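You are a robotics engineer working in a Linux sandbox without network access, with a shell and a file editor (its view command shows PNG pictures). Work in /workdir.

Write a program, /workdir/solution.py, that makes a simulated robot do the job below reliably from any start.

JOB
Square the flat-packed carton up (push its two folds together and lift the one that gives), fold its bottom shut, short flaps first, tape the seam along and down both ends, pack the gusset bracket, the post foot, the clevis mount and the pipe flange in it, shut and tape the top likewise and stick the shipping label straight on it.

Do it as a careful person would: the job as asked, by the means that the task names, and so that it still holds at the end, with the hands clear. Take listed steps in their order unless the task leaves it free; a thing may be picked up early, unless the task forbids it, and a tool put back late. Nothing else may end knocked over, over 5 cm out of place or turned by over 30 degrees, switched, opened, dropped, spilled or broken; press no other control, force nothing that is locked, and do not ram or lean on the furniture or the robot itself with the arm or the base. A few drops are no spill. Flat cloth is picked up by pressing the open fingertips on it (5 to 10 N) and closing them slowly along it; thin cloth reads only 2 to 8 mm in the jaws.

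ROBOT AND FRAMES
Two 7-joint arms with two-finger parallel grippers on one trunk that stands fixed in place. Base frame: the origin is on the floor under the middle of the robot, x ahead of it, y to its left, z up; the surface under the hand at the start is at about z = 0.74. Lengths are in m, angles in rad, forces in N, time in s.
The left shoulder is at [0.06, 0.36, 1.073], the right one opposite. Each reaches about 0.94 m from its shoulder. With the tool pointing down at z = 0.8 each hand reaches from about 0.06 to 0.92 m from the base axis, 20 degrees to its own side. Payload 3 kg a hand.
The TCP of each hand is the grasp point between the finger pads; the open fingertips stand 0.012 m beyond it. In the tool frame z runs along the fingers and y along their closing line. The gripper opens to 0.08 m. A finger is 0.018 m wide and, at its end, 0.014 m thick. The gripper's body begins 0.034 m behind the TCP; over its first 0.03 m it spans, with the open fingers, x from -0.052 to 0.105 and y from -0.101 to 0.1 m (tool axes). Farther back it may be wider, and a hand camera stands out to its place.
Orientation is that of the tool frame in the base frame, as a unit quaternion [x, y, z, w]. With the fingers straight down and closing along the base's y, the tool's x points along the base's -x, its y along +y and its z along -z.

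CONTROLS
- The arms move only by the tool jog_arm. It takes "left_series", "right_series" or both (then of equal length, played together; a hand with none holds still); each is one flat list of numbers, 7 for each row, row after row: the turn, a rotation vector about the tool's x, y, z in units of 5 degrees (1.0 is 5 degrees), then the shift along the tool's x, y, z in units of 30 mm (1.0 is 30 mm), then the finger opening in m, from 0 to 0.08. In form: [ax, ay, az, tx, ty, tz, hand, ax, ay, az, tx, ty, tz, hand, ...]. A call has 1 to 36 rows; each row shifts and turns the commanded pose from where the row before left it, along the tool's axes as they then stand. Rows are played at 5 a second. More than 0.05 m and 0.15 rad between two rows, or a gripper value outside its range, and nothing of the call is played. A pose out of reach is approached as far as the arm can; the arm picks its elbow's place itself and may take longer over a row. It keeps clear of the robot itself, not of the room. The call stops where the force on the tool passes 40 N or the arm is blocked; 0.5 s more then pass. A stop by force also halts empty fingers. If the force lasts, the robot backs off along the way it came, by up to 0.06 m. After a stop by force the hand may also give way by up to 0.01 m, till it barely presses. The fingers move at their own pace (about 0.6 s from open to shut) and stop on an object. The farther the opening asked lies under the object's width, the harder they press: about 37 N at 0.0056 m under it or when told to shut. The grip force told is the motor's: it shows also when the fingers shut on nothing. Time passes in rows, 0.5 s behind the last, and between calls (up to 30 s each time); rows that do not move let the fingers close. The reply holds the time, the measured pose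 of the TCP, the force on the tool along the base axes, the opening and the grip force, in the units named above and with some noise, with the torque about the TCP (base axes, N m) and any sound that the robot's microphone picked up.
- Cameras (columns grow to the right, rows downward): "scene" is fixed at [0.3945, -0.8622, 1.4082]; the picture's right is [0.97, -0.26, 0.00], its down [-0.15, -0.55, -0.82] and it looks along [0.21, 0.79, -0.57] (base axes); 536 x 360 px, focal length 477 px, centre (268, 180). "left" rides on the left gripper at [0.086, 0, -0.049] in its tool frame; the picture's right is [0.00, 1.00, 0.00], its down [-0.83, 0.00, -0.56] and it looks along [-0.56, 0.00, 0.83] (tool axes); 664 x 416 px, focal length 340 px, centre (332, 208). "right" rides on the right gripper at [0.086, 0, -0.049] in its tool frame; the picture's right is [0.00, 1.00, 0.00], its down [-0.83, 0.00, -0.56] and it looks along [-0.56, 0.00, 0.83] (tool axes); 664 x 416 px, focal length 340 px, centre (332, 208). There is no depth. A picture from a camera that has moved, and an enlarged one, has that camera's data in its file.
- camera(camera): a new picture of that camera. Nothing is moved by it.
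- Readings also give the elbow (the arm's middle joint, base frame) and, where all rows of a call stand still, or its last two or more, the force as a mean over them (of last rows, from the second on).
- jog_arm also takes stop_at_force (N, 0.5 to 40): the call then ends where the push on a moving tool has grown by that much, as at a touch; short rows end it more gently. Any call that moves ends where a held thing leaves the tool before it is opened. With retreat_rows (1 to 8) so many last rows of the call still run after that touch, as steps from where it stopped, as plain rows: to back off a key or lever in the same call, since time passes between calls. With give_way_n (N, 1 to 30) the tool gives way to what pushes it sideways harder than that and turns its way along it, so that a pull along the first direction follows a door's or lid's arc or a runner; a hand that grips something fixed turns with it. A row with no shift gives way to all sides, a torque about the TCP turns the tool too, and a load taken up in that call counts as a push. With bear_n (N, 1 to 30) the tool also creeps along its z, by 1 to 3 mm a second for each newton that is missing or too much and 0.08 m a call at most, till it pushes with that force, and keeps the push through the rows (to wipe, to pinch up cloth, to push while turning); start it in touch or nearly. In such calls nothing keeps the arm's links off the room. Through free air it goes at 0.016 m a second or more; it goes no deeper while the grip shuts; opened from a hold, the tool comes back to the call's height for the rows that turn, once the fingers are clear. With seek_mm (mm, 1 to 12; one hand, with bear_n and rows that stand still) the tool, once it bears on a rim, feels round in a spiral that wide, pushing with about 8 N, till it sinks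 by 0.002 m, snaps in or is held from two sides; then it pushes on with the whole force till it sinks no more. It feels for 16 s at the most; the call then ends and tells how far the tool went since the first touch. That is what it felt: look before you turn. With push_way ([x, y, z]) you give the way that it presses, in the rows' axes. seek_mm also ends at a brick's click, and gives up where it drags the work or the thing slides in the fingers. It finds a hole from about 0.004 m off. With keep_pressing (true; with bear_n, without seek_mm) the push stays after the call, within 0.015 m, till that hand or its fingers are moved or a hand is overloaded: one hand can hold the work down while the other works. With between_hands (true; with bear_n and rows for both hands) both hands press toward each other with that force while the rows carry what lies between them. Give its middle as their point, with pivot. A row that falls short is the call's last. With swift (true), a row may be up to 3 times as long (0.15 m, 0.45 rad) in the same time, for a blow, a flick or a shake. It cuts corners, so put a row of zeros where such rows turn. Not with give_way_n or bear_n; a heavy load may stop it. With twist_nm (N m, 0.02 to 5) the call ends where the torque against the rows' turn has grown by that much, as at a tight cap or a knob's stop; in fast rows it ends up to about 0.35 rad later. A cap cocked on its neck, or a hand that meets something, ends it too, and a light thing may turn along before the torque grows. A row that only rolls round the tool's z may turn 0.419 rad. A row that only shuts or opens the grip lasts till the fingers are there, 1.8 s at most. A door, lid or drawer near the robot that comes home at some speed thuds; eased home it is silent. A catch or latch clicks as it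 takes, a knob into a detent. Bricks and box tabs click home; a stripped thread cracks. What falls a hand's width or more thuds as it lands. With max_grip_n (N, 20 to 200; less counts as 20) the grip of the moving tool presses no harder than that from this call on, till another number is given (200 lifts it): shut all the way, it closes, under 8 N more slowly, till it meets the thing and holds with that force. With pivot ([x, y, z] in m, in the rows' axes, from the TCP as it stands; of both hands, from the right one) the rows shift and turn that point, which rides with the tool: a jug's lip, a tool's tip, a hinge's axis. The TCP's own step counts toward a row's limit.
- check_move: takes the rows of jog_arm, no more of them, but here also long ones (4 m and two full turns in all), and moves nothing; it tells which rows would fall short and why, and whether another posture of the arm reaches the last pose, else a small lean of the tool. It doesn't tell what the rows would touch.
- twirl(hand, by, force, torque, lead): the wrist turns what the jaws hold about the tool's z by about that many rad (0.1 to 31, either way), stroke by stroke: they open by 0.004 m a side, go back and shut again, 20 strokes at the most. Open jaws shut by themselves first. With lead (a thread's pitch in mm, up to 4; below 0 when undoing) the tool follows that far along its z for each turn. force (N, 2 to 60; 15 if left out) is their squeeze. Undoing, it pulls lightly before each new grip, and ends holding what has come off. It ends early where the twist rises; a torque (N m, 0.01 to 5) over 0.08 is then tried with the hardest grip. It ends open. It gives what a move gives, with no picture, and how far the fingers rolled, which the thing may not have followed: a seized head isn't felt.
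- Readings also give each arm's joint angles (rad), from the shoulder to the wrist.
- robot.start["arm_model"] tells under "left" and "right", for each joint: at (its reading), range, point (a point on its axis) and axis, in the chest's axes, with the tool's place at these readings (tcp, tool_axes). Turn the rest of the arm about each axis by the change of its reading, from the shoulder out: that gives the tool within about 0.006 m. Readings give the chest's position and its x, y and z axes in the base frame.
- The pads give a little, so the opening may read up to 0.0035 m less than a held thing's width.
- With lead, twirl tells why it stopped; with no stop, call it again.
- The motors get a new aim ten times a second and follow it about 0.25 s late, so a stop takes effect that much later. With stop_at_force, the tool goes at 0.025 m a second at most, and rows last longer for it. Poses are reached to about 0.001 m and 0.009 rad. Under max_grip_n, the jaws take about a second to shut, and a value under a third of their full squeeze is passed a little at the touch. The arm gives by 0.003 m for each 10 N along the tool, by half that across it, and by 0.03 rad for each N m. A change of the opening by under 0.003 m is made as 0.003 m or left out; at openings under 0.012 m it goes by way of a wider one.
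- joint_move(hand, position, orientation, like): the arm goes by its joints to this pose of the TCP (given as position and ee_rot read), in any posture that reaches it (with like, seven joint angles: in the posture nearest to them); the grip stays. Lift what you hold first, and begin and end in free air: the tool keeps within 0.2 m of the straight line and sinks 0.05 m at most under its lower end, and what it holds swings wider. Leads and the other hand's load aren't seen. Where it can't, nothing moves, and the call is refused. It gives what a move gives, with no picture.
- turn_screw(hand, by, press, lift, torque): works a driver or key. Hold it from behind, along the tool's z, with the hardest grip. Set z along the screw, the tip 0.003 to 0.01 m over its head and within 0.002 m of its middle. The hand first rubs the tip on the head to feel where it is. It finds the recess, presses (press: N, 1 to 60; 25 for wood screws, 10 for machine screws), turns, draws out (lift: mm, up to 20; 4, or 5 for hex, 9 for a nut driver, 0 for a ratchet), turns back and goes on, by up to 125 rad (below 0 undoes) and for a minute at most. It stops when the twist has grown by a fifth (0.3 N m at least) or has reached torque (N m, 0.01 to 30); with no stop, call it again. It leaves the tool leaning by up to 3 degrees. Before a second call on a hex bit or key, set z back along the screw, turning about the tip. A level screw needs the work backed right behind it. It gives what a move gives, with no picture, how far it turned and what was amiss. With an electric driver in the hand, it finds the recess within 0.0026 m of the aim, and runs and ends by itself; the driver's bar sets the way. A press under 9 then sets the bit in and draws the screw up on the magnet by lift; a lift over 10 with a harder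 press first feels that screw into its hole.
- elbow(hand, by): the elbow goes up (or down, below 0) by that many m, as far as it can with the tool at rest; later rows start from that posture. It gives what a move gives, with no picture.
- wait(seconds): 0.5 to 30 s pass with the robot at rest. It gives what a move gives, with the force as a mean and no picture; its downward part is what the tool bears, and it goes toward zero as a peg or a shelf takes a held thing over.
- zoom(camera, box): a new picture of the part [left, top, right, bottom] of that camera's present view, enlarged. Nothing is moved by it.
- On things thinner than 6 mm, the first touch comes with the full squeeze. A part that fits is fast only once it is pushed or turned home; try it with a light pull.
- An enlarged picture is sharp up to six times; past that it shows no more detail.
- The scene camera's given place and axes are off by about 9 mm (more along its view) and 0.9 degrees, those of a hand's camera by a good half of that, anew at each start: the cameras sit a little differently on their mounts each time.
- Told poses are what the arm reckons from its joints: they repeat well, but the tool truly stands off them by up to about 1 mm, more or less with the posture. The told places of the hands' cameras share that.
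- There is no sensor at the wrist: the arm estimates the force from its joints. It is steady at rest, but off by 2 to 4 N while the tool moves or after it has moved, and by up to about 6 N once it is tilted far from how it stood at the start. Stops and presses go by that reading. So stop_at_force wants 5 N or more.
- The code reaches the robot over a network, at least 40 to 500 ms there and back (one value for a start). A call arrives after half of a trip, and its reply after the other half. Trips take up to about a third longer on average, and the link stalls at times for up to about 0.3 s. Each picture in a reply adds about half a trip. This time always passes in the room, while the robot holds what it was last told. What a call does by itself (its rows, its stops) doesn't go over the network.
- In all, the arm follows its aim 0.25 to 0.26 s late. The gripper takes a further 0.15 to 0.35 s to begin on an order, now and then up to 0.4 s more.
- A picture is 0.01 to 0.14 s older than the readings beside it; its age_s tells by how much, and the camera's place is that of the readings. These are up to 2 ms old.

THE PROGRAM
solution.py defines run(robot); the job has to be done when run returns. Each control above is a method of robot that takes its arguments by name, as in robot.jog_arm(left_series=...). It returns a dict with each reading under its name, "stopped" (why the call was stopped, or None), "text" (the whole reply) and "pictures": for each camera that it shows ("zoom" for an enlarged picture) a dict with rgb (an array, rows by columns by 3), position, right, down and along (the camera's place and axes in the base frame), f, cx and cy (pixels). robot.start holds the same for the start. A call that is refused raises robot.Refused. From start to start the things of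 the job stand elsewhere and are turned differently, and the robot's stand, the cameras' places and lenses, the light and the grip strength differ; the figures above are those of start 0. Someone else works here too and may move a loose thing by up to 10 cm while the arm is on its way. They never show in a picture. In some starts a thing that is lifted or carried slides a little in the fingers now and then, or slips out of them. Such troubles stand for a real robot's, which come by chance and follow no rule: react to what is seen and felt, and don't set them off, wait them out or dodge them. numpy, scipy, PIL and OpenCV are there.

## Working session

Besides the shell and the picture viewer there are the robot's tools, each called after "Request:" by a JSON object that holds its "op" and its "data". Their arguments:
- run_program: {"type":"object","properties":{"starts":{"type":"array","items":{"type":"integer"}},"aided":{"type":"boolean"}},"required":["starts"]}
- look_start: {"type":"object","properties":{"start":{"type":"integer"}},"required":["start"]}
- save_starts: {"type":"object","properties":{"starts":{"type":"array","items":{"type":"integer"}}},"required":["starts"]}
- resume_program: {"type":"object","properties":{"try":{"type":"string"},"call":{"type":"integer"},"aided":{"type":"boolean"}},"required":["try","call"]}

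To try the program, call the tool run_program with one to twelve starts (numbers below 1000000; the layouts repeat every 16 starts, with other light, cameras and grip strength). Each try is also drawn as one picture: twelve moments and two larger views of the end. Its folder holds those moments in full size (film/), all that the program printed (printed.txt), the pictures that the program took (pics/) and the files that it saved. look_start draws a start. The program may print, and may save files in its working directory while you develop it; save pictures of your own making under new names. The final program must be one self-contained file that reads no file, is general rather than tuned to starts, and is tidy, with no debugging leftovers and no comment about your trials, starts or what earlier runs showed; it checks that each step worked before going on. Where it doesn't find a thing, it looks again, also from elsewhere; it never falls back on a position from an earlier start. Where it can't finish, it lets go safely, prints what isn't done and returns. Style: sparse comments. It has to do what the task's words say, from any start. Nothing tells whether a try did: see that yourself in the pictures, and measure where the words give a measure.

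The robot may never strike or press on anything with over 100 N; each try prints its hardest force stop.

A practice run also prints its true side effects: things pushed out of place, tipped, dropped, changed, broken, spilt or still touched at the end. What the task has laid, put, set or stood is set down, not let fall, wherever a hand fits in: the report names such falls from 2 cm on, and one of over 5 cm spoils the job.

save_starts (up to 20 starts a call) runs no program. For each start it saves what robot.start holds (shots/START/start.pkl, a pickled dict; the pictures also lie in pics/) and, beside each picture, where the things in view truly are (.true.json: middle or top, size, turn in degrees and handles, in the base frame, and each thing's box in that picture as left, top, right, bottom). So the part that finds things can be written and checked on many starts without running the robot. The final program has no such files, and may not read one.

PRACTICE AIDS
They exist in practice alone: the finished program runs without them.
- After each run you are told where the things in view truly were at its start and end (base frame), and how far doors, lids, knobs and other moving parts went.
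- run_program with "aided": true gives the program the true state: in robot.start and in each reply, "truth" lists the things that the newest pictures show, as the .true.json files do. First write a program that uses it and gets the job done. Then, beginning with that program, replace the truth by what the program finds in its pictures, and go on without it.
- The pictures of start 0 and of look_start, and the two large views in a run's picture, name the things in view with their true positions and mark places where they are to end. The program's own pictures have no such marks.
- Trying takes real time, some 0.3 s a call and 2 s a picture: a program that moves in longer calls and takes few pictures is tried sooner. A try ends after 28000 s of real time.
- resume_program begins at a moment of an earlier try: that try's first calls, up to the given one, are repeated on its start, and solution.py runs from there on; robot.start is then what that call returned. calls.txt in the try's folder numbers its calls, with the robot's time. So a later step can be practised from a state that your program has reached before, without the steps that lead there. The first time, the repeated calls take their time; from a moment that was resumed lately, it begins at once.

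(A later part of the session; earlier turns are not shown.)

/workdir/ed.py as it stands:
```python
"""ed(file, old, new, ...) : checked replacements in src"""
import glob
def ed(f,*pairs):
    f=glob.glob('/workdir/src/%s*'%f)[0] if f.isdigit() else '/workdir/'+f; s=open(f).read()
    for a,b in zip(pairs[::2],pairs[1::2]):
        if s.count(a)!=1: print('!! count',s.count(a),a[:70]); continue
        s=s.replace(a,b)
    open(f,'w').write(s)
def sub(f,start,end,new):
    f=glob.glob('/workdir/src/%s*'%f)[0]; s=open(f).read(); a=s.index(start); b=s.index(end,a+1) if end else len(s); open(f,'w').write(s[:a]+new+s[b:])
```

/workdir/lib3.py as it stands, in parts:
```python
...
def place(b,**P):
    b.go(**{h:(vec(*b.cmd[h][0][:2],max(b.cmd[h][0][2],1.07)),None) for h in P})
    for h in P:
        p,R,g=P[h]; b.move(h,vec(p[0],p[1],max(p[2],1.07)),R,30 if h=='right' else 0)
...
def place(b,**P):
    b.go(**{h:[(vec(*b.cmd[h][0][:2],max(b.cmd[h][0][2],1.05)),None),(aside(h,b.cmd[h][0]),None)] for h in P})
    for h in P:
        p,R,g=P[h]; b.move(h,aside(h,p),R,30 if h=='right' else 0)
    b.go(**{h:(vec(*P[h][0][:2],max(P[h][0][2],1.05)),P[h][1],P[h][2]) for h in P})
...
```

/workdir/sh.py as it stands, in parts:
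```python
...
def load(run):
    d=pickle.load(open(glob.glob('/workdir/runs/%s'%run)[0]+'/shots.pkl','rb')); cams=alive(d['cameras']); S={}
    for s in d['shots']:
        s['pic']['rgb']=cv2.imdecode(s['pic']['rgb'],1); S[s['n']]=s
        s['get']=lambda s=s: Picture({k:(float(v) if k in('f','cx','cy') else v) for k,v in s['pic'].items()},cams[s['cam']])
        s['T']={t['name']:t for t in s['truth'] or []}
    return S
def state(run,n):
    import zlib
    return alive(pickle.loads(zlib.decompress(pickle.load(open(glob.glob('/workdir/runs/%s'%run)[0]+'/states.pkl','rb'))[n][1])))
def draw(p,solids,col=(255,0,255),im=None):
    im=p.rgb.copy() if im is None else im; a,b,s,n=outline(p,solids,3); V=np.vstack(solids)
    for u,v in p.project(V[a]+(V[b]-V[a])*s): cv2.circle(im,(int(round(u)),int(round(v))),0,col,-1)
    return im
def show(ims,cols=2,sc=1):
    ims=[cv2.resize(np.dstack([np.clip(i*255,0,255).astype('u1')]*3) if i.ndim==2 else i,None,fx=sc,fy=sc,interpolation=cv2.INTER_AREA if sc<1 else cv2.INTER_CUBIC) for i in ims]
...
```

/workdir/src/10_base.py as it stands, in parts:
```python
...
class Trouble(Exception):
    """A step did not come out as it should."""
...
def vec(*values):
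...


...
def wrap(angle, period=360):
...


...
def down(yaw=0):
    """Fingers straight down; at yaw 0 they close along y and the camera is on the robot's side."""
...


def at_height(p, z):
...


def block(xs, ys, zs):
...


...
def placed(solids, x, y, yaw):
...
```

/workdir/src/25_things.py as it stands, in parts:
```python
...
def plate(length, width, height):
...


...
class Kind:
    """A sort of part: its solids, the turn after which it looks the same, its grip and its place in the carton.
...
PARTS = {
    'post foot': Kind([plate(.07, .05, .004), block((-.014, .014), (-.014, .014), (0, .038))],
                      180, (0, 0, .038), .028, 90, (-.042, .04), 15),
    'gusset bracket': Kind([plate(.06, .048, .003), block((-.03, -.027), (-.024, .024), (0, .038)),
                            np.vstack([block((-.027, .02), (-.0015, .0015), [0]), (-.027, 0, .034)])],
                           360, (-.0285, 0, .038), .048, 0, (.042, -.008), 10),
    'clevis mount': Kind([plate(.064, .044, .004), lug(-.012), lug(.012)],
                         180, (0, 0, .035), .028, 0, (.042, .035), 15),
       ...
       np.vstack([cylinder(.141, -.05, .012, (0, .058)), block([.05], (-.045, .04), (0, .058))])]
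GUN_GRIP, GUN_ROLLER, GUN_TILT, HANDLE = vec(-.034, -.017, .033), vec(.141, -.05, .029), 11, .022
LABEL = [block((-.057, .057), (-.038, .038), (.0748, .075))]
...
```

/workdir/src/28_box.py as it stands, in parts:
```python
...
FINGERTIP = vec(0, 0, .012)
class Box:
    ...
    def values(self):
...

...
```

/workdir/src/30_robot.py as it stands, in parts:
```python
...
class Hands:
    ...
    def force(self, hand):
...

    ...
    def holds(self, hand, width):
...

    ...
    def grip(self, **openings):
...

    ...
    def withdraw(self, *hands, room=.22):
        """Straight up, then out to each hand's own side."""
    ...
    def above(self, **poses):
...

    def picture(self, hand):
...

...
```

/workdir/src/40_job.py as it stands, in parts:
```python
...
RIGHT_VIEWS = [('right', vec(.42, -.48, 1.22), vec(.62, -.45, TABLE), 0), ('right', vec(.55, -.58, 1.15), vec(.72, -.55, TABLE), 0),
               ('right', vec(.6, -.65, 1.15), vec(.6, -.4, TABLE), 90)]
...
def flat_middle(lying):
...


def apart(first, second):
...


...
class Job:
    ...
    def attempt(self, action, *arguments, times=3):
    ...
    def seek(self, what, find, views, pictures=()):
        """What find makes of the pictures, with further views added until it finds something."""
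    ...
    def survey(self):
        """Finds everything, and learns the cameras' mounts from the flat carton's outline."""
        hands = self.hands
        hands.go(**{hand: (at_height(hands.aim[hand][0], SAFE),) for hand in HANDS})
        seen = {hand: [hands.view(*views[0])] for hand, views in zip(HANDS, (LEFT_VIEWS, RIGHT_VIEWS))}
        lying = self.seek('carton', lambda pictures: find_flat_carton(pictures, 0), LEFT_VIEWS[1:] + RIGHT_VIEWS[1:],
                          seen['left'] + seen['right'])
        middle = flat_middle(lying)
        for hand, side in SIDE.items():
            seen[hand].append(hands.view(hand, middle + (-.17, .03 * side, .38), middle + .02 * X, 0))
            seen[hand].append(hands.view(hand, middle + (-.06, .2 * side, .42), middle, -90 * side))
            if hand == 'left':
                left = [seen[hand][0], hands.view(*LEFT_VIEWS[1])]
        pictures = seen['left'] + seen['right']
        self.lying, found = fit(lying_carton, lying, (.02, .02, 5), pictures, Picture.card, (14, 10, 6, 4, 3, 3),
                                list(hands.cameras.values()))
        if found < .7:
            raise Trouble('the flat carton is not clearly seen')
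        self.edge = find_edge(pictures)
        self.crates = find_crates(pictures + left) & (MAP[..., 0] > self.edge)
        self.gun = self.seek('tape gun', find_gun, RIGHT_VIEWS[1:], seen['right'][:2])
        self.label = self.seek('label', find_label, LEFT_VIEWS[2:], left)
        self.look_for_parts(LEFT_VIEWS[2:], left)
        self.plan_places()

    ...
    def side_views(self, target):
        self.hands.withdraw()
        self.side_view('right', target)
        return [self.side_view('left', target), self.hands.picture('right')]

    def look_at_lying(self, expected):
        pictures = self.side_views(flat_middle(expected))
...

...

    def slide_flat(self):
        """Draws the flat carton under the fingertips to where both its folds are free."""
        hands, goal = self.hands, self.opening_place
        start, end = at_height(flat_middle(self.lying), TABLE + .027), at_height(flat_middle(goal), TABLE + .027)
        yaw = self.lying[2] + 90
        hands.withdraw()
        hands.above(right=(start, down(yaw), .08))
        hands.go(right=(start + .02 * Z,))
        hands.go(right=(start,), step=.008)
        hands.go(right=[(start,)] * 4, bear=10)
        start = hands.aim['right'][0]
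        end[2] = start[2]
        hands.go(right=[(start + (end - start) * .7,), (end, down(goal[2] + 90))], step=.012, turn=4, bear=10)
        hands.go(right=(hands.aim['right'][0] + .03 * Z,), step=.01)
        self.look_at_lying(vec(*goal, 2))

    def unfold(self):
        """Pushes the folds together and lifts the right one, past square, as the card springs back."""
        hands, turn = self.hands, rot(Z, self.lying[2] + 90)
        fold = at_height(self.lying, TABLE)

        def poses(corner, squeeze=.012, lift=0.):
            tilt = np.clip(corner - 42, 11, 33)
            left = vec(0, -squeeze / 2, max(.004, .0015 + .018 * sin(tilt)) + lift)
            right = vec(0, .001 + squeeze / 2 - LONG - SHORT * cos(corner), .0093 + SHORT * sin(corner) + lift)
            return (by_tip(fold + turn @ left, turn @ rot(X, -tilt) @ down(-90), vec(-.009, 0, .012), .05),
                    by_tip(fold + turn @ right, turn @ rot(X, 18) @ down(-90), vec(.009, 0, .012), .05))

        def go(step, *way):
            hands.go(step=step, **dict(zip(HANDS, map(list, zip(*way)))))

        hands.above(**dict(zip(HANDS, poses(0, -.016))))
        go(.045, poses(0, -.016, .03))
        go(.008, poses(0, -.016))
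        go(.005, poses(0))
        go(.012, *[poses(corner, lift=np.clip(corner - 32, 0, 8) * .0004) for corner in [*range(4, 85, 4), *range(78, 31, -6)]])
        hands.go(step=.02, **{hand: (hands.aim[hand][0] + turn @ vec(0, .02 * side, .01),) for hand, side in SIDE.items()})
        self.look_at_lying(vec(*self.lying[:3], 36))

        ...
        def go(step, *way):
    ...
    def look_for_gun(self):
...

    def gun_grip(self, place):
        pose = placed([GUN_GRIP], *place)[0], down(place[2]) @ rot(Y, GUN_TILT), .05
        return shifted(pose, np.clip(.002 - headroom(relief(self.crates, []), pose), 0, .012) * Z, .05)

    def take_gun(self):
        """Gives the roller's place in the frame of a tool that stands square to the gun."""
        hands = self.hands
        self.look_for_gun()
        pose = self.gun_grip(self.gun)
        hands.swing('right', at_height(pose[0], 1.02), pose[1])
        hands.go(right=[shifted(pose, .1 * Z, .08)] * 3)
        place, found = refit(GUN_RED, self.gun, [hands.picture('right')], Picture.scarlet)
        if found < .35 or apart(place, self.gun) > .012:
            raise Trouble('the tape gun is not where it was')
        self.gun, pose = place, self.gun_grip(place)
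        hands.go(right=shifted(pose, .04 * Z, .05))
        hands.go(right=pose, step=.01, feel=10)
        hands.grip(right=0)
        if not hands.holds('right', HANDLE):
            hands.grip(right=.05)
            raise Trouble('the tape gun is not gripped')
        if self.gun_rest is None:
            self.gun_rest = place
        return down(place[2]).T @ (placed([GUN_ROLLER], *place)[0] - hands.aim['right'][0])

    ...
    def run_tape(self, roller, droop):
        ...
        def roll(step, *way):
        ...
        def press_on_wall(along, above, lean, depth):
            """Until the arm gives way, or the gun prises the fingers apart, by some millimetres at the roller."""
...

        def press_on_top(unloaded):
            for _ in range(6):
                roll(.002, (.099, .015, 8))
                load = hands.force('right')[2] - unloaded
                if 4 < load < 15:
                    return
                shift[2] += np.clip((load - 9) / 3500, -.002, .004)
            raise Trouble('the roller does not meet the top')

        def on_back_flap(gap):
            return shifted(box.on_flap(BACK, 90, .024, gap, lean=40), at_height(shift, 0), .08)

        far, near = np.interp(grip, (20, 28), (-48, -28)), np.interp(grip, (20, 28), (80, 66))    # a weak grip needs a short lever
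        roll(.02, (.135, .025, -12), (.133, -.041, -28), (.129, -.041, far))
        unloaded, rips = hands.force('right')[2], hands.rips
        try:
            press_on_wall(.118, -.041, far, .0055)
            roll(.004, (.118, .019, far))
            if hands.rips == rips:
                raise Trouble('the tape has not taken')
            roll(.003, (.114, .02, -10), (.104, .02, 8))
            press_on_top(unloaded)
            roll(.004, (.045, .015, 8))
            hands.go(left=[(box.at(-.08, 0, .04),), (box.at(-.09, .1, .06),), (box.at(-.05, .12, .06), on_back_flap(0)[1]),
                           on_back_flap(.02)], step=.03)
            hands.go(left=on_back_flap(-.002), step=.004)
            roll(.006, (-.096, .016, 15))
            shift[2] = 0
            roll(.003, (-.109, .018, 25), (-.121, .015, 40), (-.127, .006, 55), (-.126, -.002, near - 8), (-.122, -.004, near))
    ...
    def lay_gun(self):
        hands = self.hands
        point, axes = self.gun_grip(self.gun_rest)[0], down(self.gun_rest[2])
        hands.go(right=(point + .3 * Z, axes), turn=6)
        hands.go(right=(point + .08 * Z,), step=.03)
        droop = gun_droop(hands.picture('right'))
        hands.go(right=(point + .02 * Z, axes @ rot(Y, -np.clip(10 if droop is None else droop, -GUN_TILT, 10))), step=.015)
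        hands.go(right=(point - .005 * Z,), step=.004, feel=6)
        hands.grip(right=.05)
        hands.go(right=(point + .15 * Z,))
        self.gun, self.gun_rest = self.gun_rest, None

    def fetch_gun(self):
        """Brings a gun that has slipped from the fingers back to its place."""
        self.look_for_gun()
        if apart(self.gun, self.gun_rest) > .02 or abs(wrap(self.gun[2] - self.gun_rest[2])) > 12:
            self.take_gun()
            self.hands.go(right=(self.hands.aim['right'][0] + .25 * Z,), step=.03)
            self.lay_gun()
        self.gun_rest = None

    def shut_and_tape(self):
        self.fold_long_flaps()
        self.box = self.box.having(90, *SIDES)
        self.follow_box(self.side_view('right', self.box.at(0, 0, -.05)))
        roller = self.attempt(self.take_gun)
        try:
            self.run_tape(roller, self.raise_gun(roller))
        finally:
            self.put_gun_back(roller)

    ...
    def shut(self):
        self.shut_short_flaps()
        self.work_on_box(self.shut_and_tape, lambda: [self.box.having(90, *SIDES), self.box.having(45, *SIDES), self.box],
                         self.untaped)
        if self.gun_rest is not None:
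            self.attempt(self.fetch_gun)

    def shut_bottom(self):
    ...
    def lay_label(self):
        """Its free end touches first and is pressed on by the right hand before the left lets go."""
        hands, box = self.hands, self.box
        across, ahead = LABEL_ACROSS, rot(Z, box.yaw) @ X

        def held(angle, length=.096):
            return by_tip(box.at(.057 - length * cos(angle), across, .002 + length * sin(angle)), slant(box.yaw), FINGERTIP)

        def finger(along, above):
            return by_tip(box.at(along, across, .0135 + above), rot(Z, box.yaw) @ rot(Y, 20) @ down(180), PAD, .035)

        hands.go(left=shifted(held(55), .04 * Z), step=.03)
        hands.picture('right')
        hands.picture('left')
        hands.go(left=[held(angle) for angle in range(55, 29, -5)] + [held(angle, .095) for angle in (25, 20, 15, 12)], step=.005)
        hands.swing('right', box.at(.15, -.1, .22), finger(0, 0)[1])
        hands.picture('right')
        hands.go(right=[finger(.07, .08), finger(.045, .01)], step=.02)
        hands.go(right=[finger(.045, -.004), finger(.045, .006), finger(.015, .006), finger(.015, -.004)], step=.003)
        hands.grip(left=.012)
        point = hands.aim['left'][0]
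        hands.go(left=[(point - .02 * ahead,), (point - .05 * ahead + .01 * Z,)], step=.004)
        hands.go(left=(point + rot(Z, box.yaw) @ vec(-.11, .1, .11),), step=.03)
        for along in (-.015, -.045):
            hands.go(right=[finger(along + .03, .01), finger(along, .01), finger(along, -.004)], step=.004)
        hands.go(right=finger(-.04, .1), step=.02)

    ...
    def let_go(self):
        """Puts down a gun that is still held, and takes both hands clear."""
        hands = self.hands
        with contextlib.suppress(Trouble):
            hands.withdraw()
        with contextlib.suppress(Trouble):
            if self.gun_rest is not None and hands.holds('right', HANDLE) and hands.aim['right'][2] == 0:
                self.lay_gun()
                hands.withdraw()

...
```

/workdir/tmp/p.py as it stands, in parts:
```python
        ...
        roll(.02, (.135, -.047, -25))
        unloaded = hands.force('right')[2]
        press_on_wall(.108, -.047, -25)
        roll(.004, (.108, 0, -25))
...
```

View /workdir/tmp/a.png

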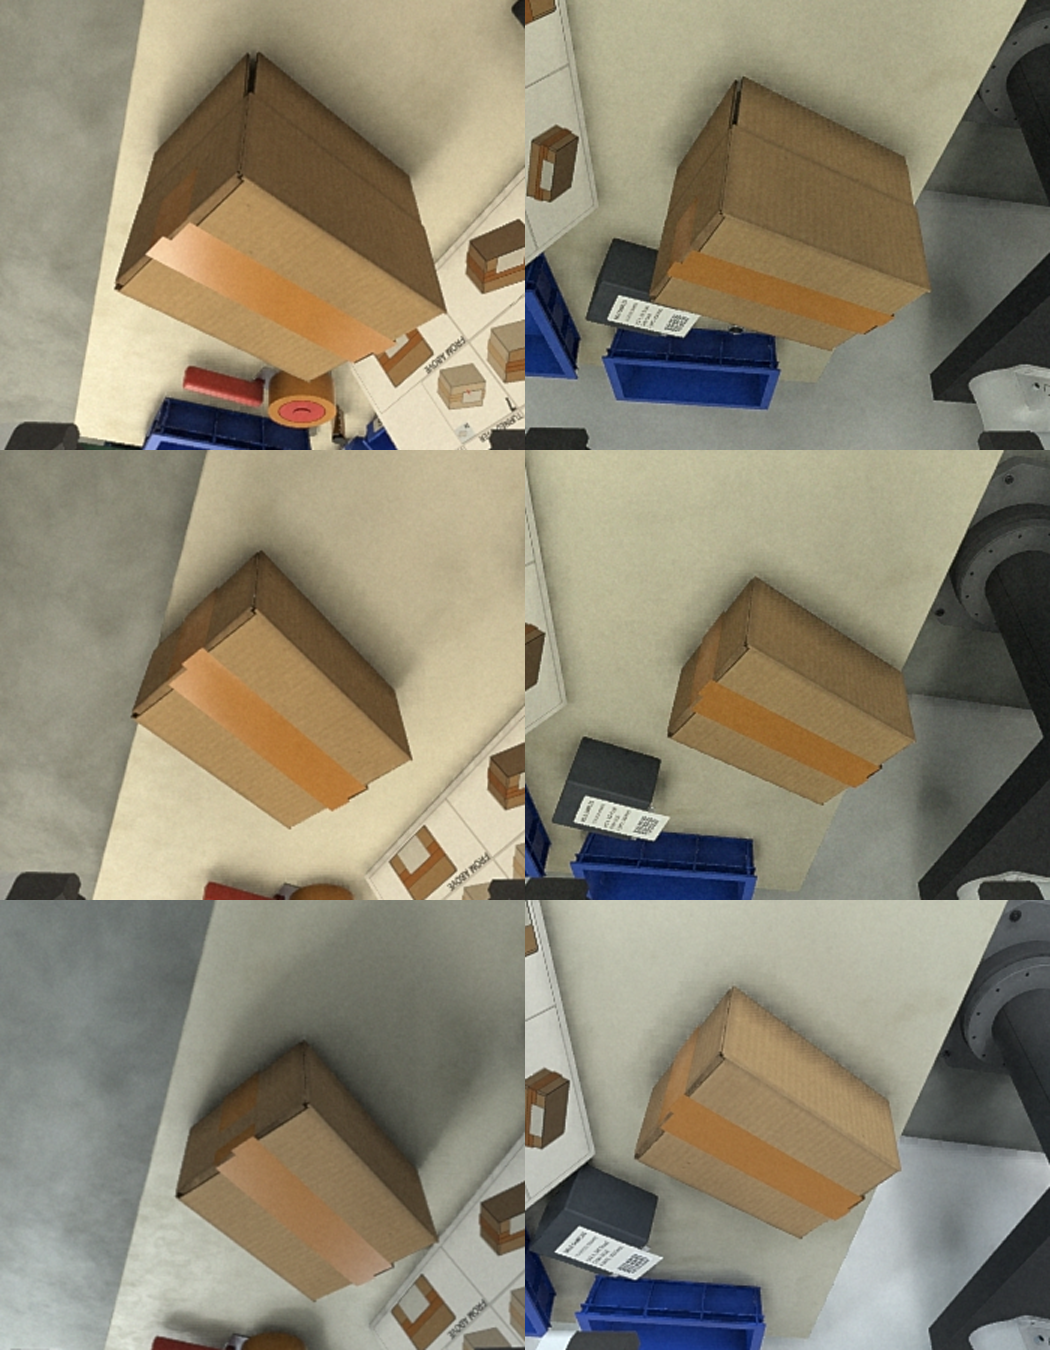

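```bash
cd /workdir; awk '$1>=523 && $1<=624' runs/068_start27/log.txt | cut -c1-150 | head -40; cat > tmp/t1.py <<'E'
exec(open('/workdir/sh.py').read())
S=load('068_start27')
ims=[]
for n in S:
    if 200<n<300 or 520<n<626:
        g=S[n]['T'].get('red tape gun')
        if S[n]['where'][0] in('take_gun','seek','raise_gun'): print(n,S[n]['where'][:2],g and (g['centre'],g['yaw'],g.get('tilt'),g.get('size')))
for n in (560,563,619,624):
    n=min(S,key=lambda m:abs(m-n)); ims.append(S[n]['pic']['rgb']); print(n,S[n]['cam'])
show(ims,2,.9)
E
python3 tmp/t1.py
```

```text
523 t1065 follow_box 2 [ 0.567  -0.1792] [-30  94  90  90  90  90] [0.83] | C[ 0.535 -0.247  0.792] y150 t90 bB:90 bt:90 bw:93 fB:90 ft:90 lB:90 lt:90
523 t1065 take_gun
532 t1081 raise_gun
533 t1084   > heard: thud
533 t1084   > stopped in row 8 (right hand): the held thing left the tool
533 t1084 !! raise_gun what was held has left the fingers
533 t1084 put_gun_back
535 t1087 !! shut_and_tape what was held has left the fingers
542 t1097 look_at_box 2 [ 0.5651 -0.1766] [-30  93  91  93  39  37] [0.82] | C[ 0.534 -0.246  0.792] y150 t90 bB:90 bt:35 bw:93 ft:36 lt:88 lw:87 rt:8
542 t1097 shut_and_tape
557 t1140 follow_box 2 [ 0.5648 -0.1779] [-30  93  90  90  90  90] [0.8] | C[ 0.534 -0.247  0.792] y150 t90 bB:90 bt:90 bw:93 fB:90 ft:90 lB:90 lt:90 
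557 t1140 take_gun
565 t1153   > stopped in row 1 (right hand): changed
567 t1157 !! take_gun the tape gun is not gripped
567 t1157 take_gun
576 t1170   > stopped in row 2 (right hand): changed
578 t1174 !! take_gun the tape gun is not gripped
578 t1174 take_gun
587 t1187   > stopped in row 3 (right hand): changed
589 t1191 !! take_gun the tape gun is not gripped
589 t1191 !! shut_and_tape the tape gun is not gripped
597 t1202 look_at_box 2 [ 0.5652 -0.1773] [-30  93  91  90  39  37] [0.82] | C[ 0.534 -0.247  0.792] y150 t90 bB:90 bt:36 bw:93 ft:36 lt:88 lw:87 rt:8
597 t1202 shut_and_tape
612 t1246 follow_box 2 [ 0.565  -0.1782] [-30  93  90  90  90  90] [0.81] | C[ 0.534 -0.247  0.792] y150 t90 bB:90 bt:90 bw:93 fB:90 ft:90 lB:90 lt:90
612 t1246 take_gun
620 t1260   > stopped in row 4 (right hand): changed
621 t1262 raise_gun
624 t1270  droop -5.1 (array([-40.,  17.,  21.]), np.float64(27.7), 0) grip 45.1
624 t1270 run_tape
209 ['seek', 'look_for_gun'] None
212 ['take_gun', 'attempt'] ([0.67, -0.61, 0.769], -3.0, 0, [0.307, 0.125, 0.058])
245 ['seek', 'look_for_gun'] None
248 ['take_gun', 'attempt'] ([0.636, -0.622, 0.769], -13.0, 0, [0.307, 0.125, 0.058])
281 ['seek', 'look_for_gun'] None
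284 ['take_gun', 'attempt'] ([0.622, -0.631, 0.769], -10.0, 0, [0.307, 0.125, 0.058])
290 ['raise_gun', 'shut_and_tape'] ([0.717, -0.262, 1.121], -119.0, 79, [0.307, 0.125, 0.058])
526 ['seek', 'look_for_gun'] None
529 ['take_gun', 'attempt'] ([0.67, -0.612, 0.769], -3.0, 0, [0.307, 0.125, 0.058])
560 ['seek', 'look_for_gun'] ([0.663, -0.656, 0.769], 12.0, 0, [0.307, 0.125, 0.058])
563 ['take_gun', 'attempt'] ([0.663, -0.656, 0.769], 12.0, 0, [0.307, 0.125, 0.058])
571 ['seek', 'look_for_gun'] ([0.662, -0.651, 0.769], 8.0, 0, [0.307, 0.125, 0.058])
574 ['take_gun', 'attempt'] ([0.662, -0.651, 0.769], 8.0, 0, [0.307, 0.125, 0.058])
582 ['seek', 'look_for_gun'] ([0.662, -0.651, 0.769], 8.0, 0, [0.307, 0.125, 0.058])
585 ['take_gun', 'attempt'] ([0.662, -0.651, 0.769], 8.0, 0, [0.307, 0.125, 0.058])
615 ['seek', 'look_for_gun'] ([0.662, -0.651, 0.769], 8.0, 0, [0.307, 0.125, 0.058])
618 ['take_gun', 'attempt'] ([0.662, -0.651, 0.769], 8.0, 0, [0.307, 0.125, 0.058])
624 ['raise_gun', 'shut_and_tape'] ([0.704, -0.26, 1.049], -120.0, 85, [0.307, 0.125, 0.058])
560 right
563 right
618 right
624 right
```

View /workdir/tmp/a.png

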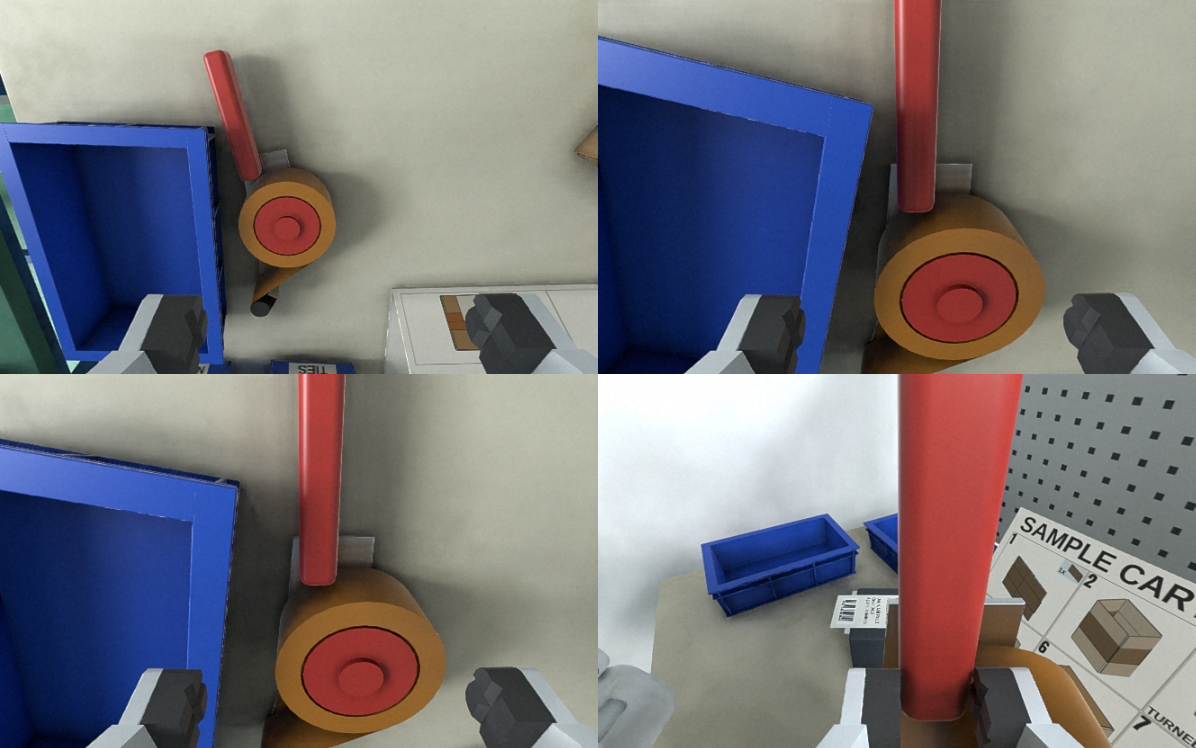

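```bash
cd /workdir; for d in runs/05[3-9]* runs/06*; do [ -f $d/log.txt ] && awk -v d=${d##*/} '!/ > |look_at|follow_box|  [FTEQ] |!!|droop|took|inside/{w=$0} /left the tool|slid/{print d,"|",w,"|",$0}' $d/log.txt; done | cut -c1-150; grep -h -iE "slid|slip" runs/068*/printed.txt | sort | uniq -c; ls runs/068_start27; head -c 600 runs/068_start27/calls.txt
```

```text
053_start0 | 49 t77 slide_flat | 49 t77 slide_flat
053_start0 | 65 t108 slide_flat | 65 t108 slide_flat
053_start0 | 82 t138 slide_flat | 82 t138 slide_flat
053_start10 | 49 t77 slide_flat | 49 t77 slide_flat
053_start10 | 66 t106 slide_flat | 66 t106 slide_flat
053_start12 | 35 t59 slide_flat | 35 t59 slide_flat
053_start12 | 53 t93 slide_flat | 53 t93 slide_flat
053_start12 | 316 t614 take_part clevis mount [-180.     15.      0.      0.02] | 327 t631   > stopped in row 11 (left hand): the held thing left the 
053_start12 | 316 t614 take_part clevis mount [-180.     15.      0.      0.02] | 327 t631 !! pack_part stopped in row 11 (left hand): the held thing 
053_start14 | 49 t71 slide_flat | 49 t71 slide_flat
053_start14 | 66 t101 slide_flat | 66 t101 slide_flat
053_start14 | 83 t133 slide_flat | 83 t133 slide_flat
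053_start2 | 63 t94 slide_flat | 63 t94 slide_flat
053_start2 | 79 t120 slide_flat | 79 t120 slide_flat
053_start2 | 96 t147 slide_flat | 96 t147 slide_flat
053_start5 | 49 t79 slide_flat | 49 t79 slide_flat
053_start5 | 66 t108 slide_flat | 66 t108 slide_flat
053_start5 | 83 t139 slide_flat | 83 t139 slide_flat
053_start8 | 49 t75 slide_flat | 49 t75 slide_flat
053_start8 | 66 t102 slide_flat | 66 t102 slide_flat
053_start9 | 62 t90 slide_flat | 62 t90 slide_flat
053_start9 | 79 t117 slide_flat | 79 t117 slide_flat
053_start9 | 96 t142 slide_flat | 96 t142 slide_flat
054_start1 | 22 t30 slide_flat | 22 t30 slide_flat
054_start1 | 38 t66 slide_flat | 38 t66 slide_flat
054_start12 | 35 t54 slide_flat | 35 t54 slide_flat
054_start12 | 52 t79 slide_flat | 52 t79 slide_flat
054_start12 | 184 t346 put_gun_back | 187 t355   > stopped in row 19 (right hand): the held thing left the tool
054_start12 | 184 t346 put_gun_back | 187 t355 !! put_gun_back stopped in row 19 (right hand): the held thing left the tool; the commanded pose is now
054_start12 | 184 t346 put_gun_back | 187 t355 !! shut_and_tape stopped in row 19 (right hand): the held thing left the tool; the commanded pose is no
054_start14 | 49 t69 slide_flat | 49 t69 slide_flat
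054_start14 | 66 t98 slide_flat | 66 t98 slide_flat
054_start14 | 83 t129 slide_flat | 83 t129 slide_flat
054_start15 | 62 t91 slide_flat | 62 t91 slide_flat
054_start15 | 62 t91 slide_flat | 63 t93   E slide_flat [0.05 0.48 1.37] [ 1.  -0.6 -0.7  2.6 -0.6  0.9  0.8]
054_start15 | 78 t120 slide_flat | 78 t120 slide_flat
054_start15 | 94 t151 slide_flat | 94 t151 slide_flat
054_start15 | 317 t572 put_gun_back | 320 t582   > stopped in row 21 (right hand): the held thing left the tool
054_start15 | 317 t572 put_gun_back | 320 t582 !! put_gun_back stopped in row 21 (right hand): the held thing left the tool; the commanded pose is now
054_start15 | 317 t572 put_gun_back | 320 t582 !! shut_and_tape stopped in row 21 (right hand): the held thing left the tool; the commanded pose is no
054_start2 | 49 t73 slide_flat | 49 t73 slide_flat
054_start2 | 65 t100 slide_flat | 65 t100 slide_flat
054_start2 | 82 t126 slide_flat | 82 t126 slide_flat
054_start2 | 303 t552 raise_gun | 304 t554   > stopped in row 4 (right hand): the held thing left the tool
054_start2 | 303 t552 raise_gun | 304 t554 !! raise_gun stopped in row 4 (right hand): the held thing left the tool; the commanded pose is now the mea
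054_start3 | 79 t128 slide_flat | 79 t128 slide_flat
054_start3 | 96 t156 slide_flat | 96 t156 slide_flat
054_start4 | 49 t72 slide_flat | 49 t72 slide_flat
054_start4 | 49 t72 slide_flat | 50 t74   E slide_flat [0.07 0.44 1.39] [ 0.9 -0.4 -0.7  2.6 -0.5  0.6  0.7]
054_start4 | 67 t101 slide_flat | 67 t101 slide_flat
054_start4 | 84 t127 slide_flat | 84 t127 slide_flat
054_start7 | 49 t84 slide_flat | 49 t84 slide_flat
054_start7 | 66 t112 slide_flat | 66 t112 slide_flat
054_start7 | 83 t141 slide_flat | 83 t141 slide_flat
054_start8 | 49 t74 slide_flat | 49 t74 slide_flat
054_start9 | 49 t69 slide_flat | 49 t69 slide_flat
054_start9 | 66 t96 slide_flat | 66 t96 slide_flat
054_start9 | 83 t122 slide_flat | 83 t122 slide_flat
054_start9 | 330 t583 put_gun_back | 334 t595   > stopped in row 5 (right hand): the held thing left the tool
054_start9 | 330 t583 put_gun_back | 334 t595 !! put_gun_back stopped in row 5 (right hand): the held thing left the tool; the commanded pose is now t
054_start9 | 330 t583 put_gun_back | 334 t595 !! shut_and_tape stopped in row 5 (right hand): the held thing left the tool; the commanded pose is now 
058_start14 | 50 t73 slide_flat | 50 t73 slide_flat
058_start14 | 67 t103 slide_flat | 67 t103 slide_flat
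058_start14 | 84 t136 slide_flat | 84 t136 slide_flat
058_start15 | 50 t76 slide_flat | 50 t76 slide_flat
058_start15 | 66 t104 slide_flat | 66 t104 slide_flat
058_start15 | 82 t133 slide_flat | 82 t133 slide_flat
058_start7 | 50 t86 slide_flat | 50 t86 slide_flat
058_start7 | 65 t110 slide_flat | 65 t110 slide_flat
058_start7 | 82 t140 slide_flat | 82 t140 slide_flat
058_start7 | 488 t956 take_label | 495 t972   > stopped in row 6 (left hand): the held thing left the tool
058_start7 | 488 t956 take_label | 495 t972 !! take_label stopped in row 6 (left hand): the held thing left the tool; the commanded pose is now the me
058_start7 | 495 t972 STOPPED stopped in row 6 (left hand): the held thing left the tool; the commanded pose is now the measured one | 495 t972 STOPPE
068_start17 | 22 t30 slide_flat | 22 t30 slide_flat
068_start17 | 38 t63 slide_flat | 38 t63 slide_flat
068_start17 | 54 t94 slide_flat | 54 t94 slide_flat
068_start18 | 64 t92 slide_flat | 64 t92 slide_flat
068_start18 | 80 t118 slide_flat | 80 t118 slide_flat
068_start18 | 353 t634 take_part gusset bracket [-360.     10.      0.      0.02] | 364 t650   > stopped in row 6 (left hand): the held thing left the
068_start19 | 80 t122 slide_flat | 80 t122 slide_flat
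068_start19 | 97 t148 slide_flat | 97 t148 slide_flat
068_start19 | 114 t171 slide_flat | 114 t171 slide_flat
068_start19 | 500 t882 put_gun_back | 507 t896   > stopped in row 4 (right hand): the held thing left the tool
068_start20 | 67 t114 slide_flat | 67 t114 slide_flat
068_start20 | 83 t142 slide_flat | 83 t142 slide_flat
068_start20 | 100 t170 slide_flat | 100 t170 slide_flat
068_start22 | 63 t96 slide_flat | 63 t96 slide_flat
068_start25 | 50 t69 slide_flat | 50 t69 slide_flat
068_start25 | 67 t95 slide_flat | 67 t95 slide_flat
068_start25 | 84 t120 slide_flat | 84 t120 slide_flat
068_start25 | 404 t738 take_part post foot [-90.    15.     0.     0.02] | 414 t751   > stopped in row 7 (left hand): the held thing left the tool
068_start25 | 426 t769 take_part post foot [-90.    15.     0.     0.02] | 435 t782   > stopped in row 6 (left hand): the held thing left the tool
068_start27 | 40 t68 take_part pipe flange [-90.     0.     0.     0.02] | 49 t82   > stopped in row 1 (left hand): the held thing left the tool
068_start27 | 71 t122 slide_flat | 71 t122 slide_flat
068_start27 | 87 t151 slide_flat | 87 t151 slide_flat
068_start27 | 215 t419 raise_gun | 216 t422   > stopped in row 8 (right hand): the held thing left the tool
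068_start27 | 251 t496 raise_gun | 252 t498   > stopped in row 4 (right hand): the held thing left the tool
068_start27 | 532 t1081 raise_gun | 533 t1084   > stopped in row 8 (right hand): the held thing left the tool
068_start28 | 36 t54 slide_flat | 36 t54 slide_flat
068_start28 | 53 t78 slide_flat | 53 t78 slide_flat
calls.txt
film
film.png
log.txt
pics
printed.txt
shots.pkl
solution.py
states.pkl
1 1.1 s jog_arm
2 2.7 s joint_move
3 4.0 s jog_arm
4 4.3 s camera
5 7.2 s joint_move
6 8.4 s jog_arm
7 8.8 s camera
8 12.4 s joint_move
9 13.6 s jog_arm
10 14.0 s camera
11 17.1 s joint_move
12 18.4 s jog_arm
13 18.7 s camera
14 21.9 s joint_move
15 23.1 s jog_arm
16 23.4 s camera
17 29.3 s joint_move
18 30.5 s jog_arm
19 30.8 s camera
20 34.0 s joint_move
21 35.2 s jog_arm
22 35.6 s camera
23 39.3 s joint_move
24 40.5 s jog_arm
25 40.9 s camera
26 45.4 s jog_arm
27 47.4 s joint_move
28 49.3 s jog_arm
29 49.6 s camera
30 51.4 s jog_arm
31 51.7 s camera
32 54.0 s jog_arm
33 55.8 s jog_arm
34 56
```

```bash
cd /workdir
cat > tmp/e1.py <<'E'
import sys; sys.path.insert(0,'/workdir')
from ed import *
# listed order of the parts
ed('25',"""    'post foot': Kind([plate(.07, .05, .004), block((-.014, .014), (-.014, .014), (0, .038))],
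                      180, (0, 0, .038), .028, 90, (-.042, .04), 15),
""","",
"""    'clevis mount': Kind(""","""    'post foot': Kind([plate(.07, .05, .004), block((-.014, .014), (-.014, .014), (0, .038))],
                      180, (0, 0, .038), .028, 90, (-.042, .04), 15),
    'clevis mount': Kind(""",
"GUN_GRIP, GUN_ROLLER, GUN_TILT, HANDLE = vec(-.034, -.017, .033), vec(.141, -.05, .029), 11, .022",
"GUN_GRIP, GUN_ROLL, GUN_ROLLER = vec(-.034, -.017, .033), vec(.0366, .0103, .058), vec(.141, -.05, .029)\nGUN_TILT, HANDLE = 11, .022")
# sliding helper
sub('40',"    def slide_flat(self):","    def unfold(self):",'''    def slide_flat(self):
        """Draws the flat carton to where both its folds are free."""
        goal = self.opening_place
        self.hands.withdraw()
        self.draw(flat_middle(self.lying) + .015 * Z, flat_middle(goal), self.lying[2] + 90, goal[2] + 90)
        self.look_at_lying(vec(*goal, 2))

''')
ed('40',"    def slide_flat(self):",'''    def draw(self, start, end, first_yaw, last_yaw):
        """Slides a thing over the table under the right hand's open fingertips, pressed on it at start."""
        hands, start = self.hands, start + FINGERTIP
        hands.above(right=(start, down(first_yaw), .08))
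        hands.go(right=(start + .02 * Z,))
        hands.go(right=(start,), step=.008)
        hands.go(right=[(start,)] * 4, bear=10)
        start = hands.aim['right'][0]
        end = at_height(end, start[2])
        hands.go(right=[(start + (end - start) * .7,), (end, down(last_yaw))], step=.012, turn=4, bear=10)
        hands.go(right=(hands.aim['right'][0] + .03 * Z,), step=.01)

    def slide_flat(self):''')
ed('40',"self.gun = self.seek('tape gun', find_gun, RIGHT_VIEWS[1:], seen['right'][:2])","self.gun = self.gun_rest = self.seek('tape gun', find_gun, RIGHT_VIEWS[1:], seen['right'][:2])")
ed('40','''    def gun_grip(self, place):''','''    def restore_gun(self):
        """Finds the gun, and draws it back if it has left its place."""
        for _ in range(4):
            self.look_for_gun()
            turn = wrap(self.gun_rest[2] - self.gun[2])
            if apart(self.gun, self.gun_rest) < .015 and abs(turn) < 8:
                return
            self.draw(*(placed([GUN_ROLL], *place)[0] for place in (self.gun, self.gun_rest)), -turn / 2, turn / 2)
            self.gun = self.gun_rest
        raise Trouble('the tape gun is not in its place')

    def gun_grip(self, place):''',
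'''        self.look_for_gun()
        pose = self.gun_grip(self.gun)
''','''        self.restore_gun()
        pose = self.gun_grip(self.gun)
''',
'''        if not hands.holds('right', HANDLE):
            hands.grip(right=.05)
            raise Trouble('the tape gun is not gripped')
        if self.gun_rest is None:
            self.gun_rest = place
''','''        if not hands.holds('right', HANDLE) or hands.pose('right')[0][2] > pose[0][2] + .005:
            hands.grip(right=.05)
            raise Trouble('the tape gun is not gripped')
''',
"        self.gun, self.gun_rest = self.gun_rest, None\n","",
'''                         self.untaped)
        if self.gun_rest is not None:
            self.attempt(self.fetch_gun)
''','''                         self.untaped, times=7)
        self.attempt(self.restore_gun)
''',
"if self.gun_rest is not None and hands.holds('right', HANDLE) and hands.aim['right'][2] == 0:","if hands.holds('right', HANDLE) and hands.aim['right'][2] == 0:")
sub('40',"    def fetch_gun(self):","    def shut_and_tape(self):","")
# far wall
ed('40','''        def press_on_top(unloaded):''','''        def climb(lean):
            """Presses harder each time until the tape is heard to pay out on the way up."""
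            for depth in (.0055, .008, .0105):
                press_on_wall(.118, -.041, lean, depth)
                rips = hands.rips
                roll(.004, (.118, .019, lean))
                if hands.rips > rips:
                    return
                roll(.008, (.135, .019, lean), (.135, -.041, lean), (.129, -.041, lean))
            raise Trouble('the tape has not taken')

        def press_on_top(unloaded):''',
'''        unloaded, rips = hands.force('right')[2], hands.rips
''','''        unloaded = hands.force('right')[2]
''',
'''            press_on_wall(.118, -.041, far, .0055)
            roll(.004, (.118, .019, far))
            if hands.rips == rips:
                raise Trouble('the tape has not taken')
''','''            climb(far)
''')
ed('40',"        hands.picture('right')\n        hands.picture('left')\n","","        hands.picture('right')\n        hands.go(right=[finger(.07","        hands.go(right=[finger(.07")
E
python3 tmp/e1.py; cat > tmp/t1.py <<'E'
exec(open('/workdir/sh.py').read())
for run in ('068_start18','053_start12'):
    S=load(run); st=pickle.load(open(glob.glob('/workdir/runs/%s'%run)[0]+'/states.pkl','rb')); print([(n,v[0]) for n,v in st.items()][-6:])
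    j=state(run,max(st)); print(j.box.values().round(3),j.parts,j.edge,j.label,j.packed)
    for n in list(S)[-2:]: print({k:(v['centre'],v['yaw']) for k,v in S[n]['T'].items() if k in PARTS})
E
python3 tmp/t1.py; tail -25 runs/068_start18/log.txt | cut -c1-200 | head -14
```

```text
[(334, 'take_part'), (353, 'take_part'), (376, 'park'), (387, 'park'), (398, 'park'), (409, 'park')]
[  0.625  -0.151 -29.111  93.039 -67.175 -70.781 -68.779 -67.846] {'pipe flange': array([0.74483363, 0.15099553, 0.        ]), 'clevis mount': array([ 0.77465457,  0.0747632 , 44.79413054]), 'gusset bracket': array([  0.66834056,   0.09003873, 327.0826087 ])} 0.5480000000000003 [ 0.88095135  0.10882429 15.68849399] ['post foot']
{'gusset bracket': ([0.667, 0.091, 0.759], -33.0), 'post foot': ([0.601, -0.091, 0.766], -28.0), 'clevis mount': ([0.774, 0.076, 0.759], -135.0), 'pipe flange': ([0.744, 0.152, 0.758], -90.0)}
{'gusset bracket': ([0.667, 0.091, 0.759], -33.0), 'post foot': ([0.601, -0.091, 0.766], -28.0), 'clevis mount': ([0.774, 0.076, 0.759], -135.0), 'pipe flange': ([0.744, 0.152, 0.758], -90.0)}
[(301, 'take_part'), (316, 'take_part'), (335, 'park'), (342, 'park'), (349, 'park'), (356, 'park')]
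[  0.568  -0.134 -28.981  93.367 -66.728 -72.124 -66.234 -68.404] {'pipe flange': array([0.56923178, 0.21397771, 0.        ]), 'clevis mount': array([ 0.52255027,  0.05275729, 78.66154998])} 0.35000000000000014 [  0.67113051   0.17875426 -22.26730601] ['post foot', 'gusset bracket']
{'gusset bracket': ([0.594, -0.191, 0.766], -117.0), 'post foot': ([0.545, -0.078, 0.766], 150.0), 'clevis mount': ([0.523, 0.052, 0.759], -102.0), 'pipe flange': ([0.569, 0.214, 0.758], -164.0)}
{'gusset bracket': ([0.594, -0.191, 0.766], -117.0), 'post foot': ([0.545, -0.078, 0.766], 150.0), 'clevis mount': ([0.523, 0.052, 0.759], -102.0), 'pipe flange': ([0.569, 0.214, 0.758], -164.0)}
369 t656  inside 0.282
376 t667 look_for_parts 0.5480000000000003 {'pipe': ([0.745, 0.151], [1.0, -1.0]), 'clev': ([0.774, 0.075], [0.0, -1.0]), 'guss': ([0.668, 0.09], [1.0, -1.0])}
376 t667 pack_part gusset bracket
376 t667 park gusset bracket
376 t667 !! park there is no room to grip the gusset bracket
376 t667 !! pack_part there is no room to grip the gusset bracket
380 t674  inside 0.28
387 t685 look_for_parts 0.5480000000000003 {'pipe': ([0.745, 0.151], [1.0, -1.0]), 'clev': ([0.775, 0.075], [1.0, -1.0]), 'guss': ([0.668, 0.09], [1.0, -1.0])}
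387 t685 pack_part gusset bracket
387 t685 park gusset bracket
387 t685 !! park there is no room to grip the gusset bracket
387 t685 !! pack_part there is no room to grip the gusset bracket
391 t692  inside 0.288
398 t703 look_for_parts 0.5480000000000003 {'pipe': ([0.745, 0.151], [1.0, -1.0]), 'clev': ([0.775, 0.075], [1.0, -1.0]), 'guss': ([0.668, 0.09], [1.0, -1.0])}
```

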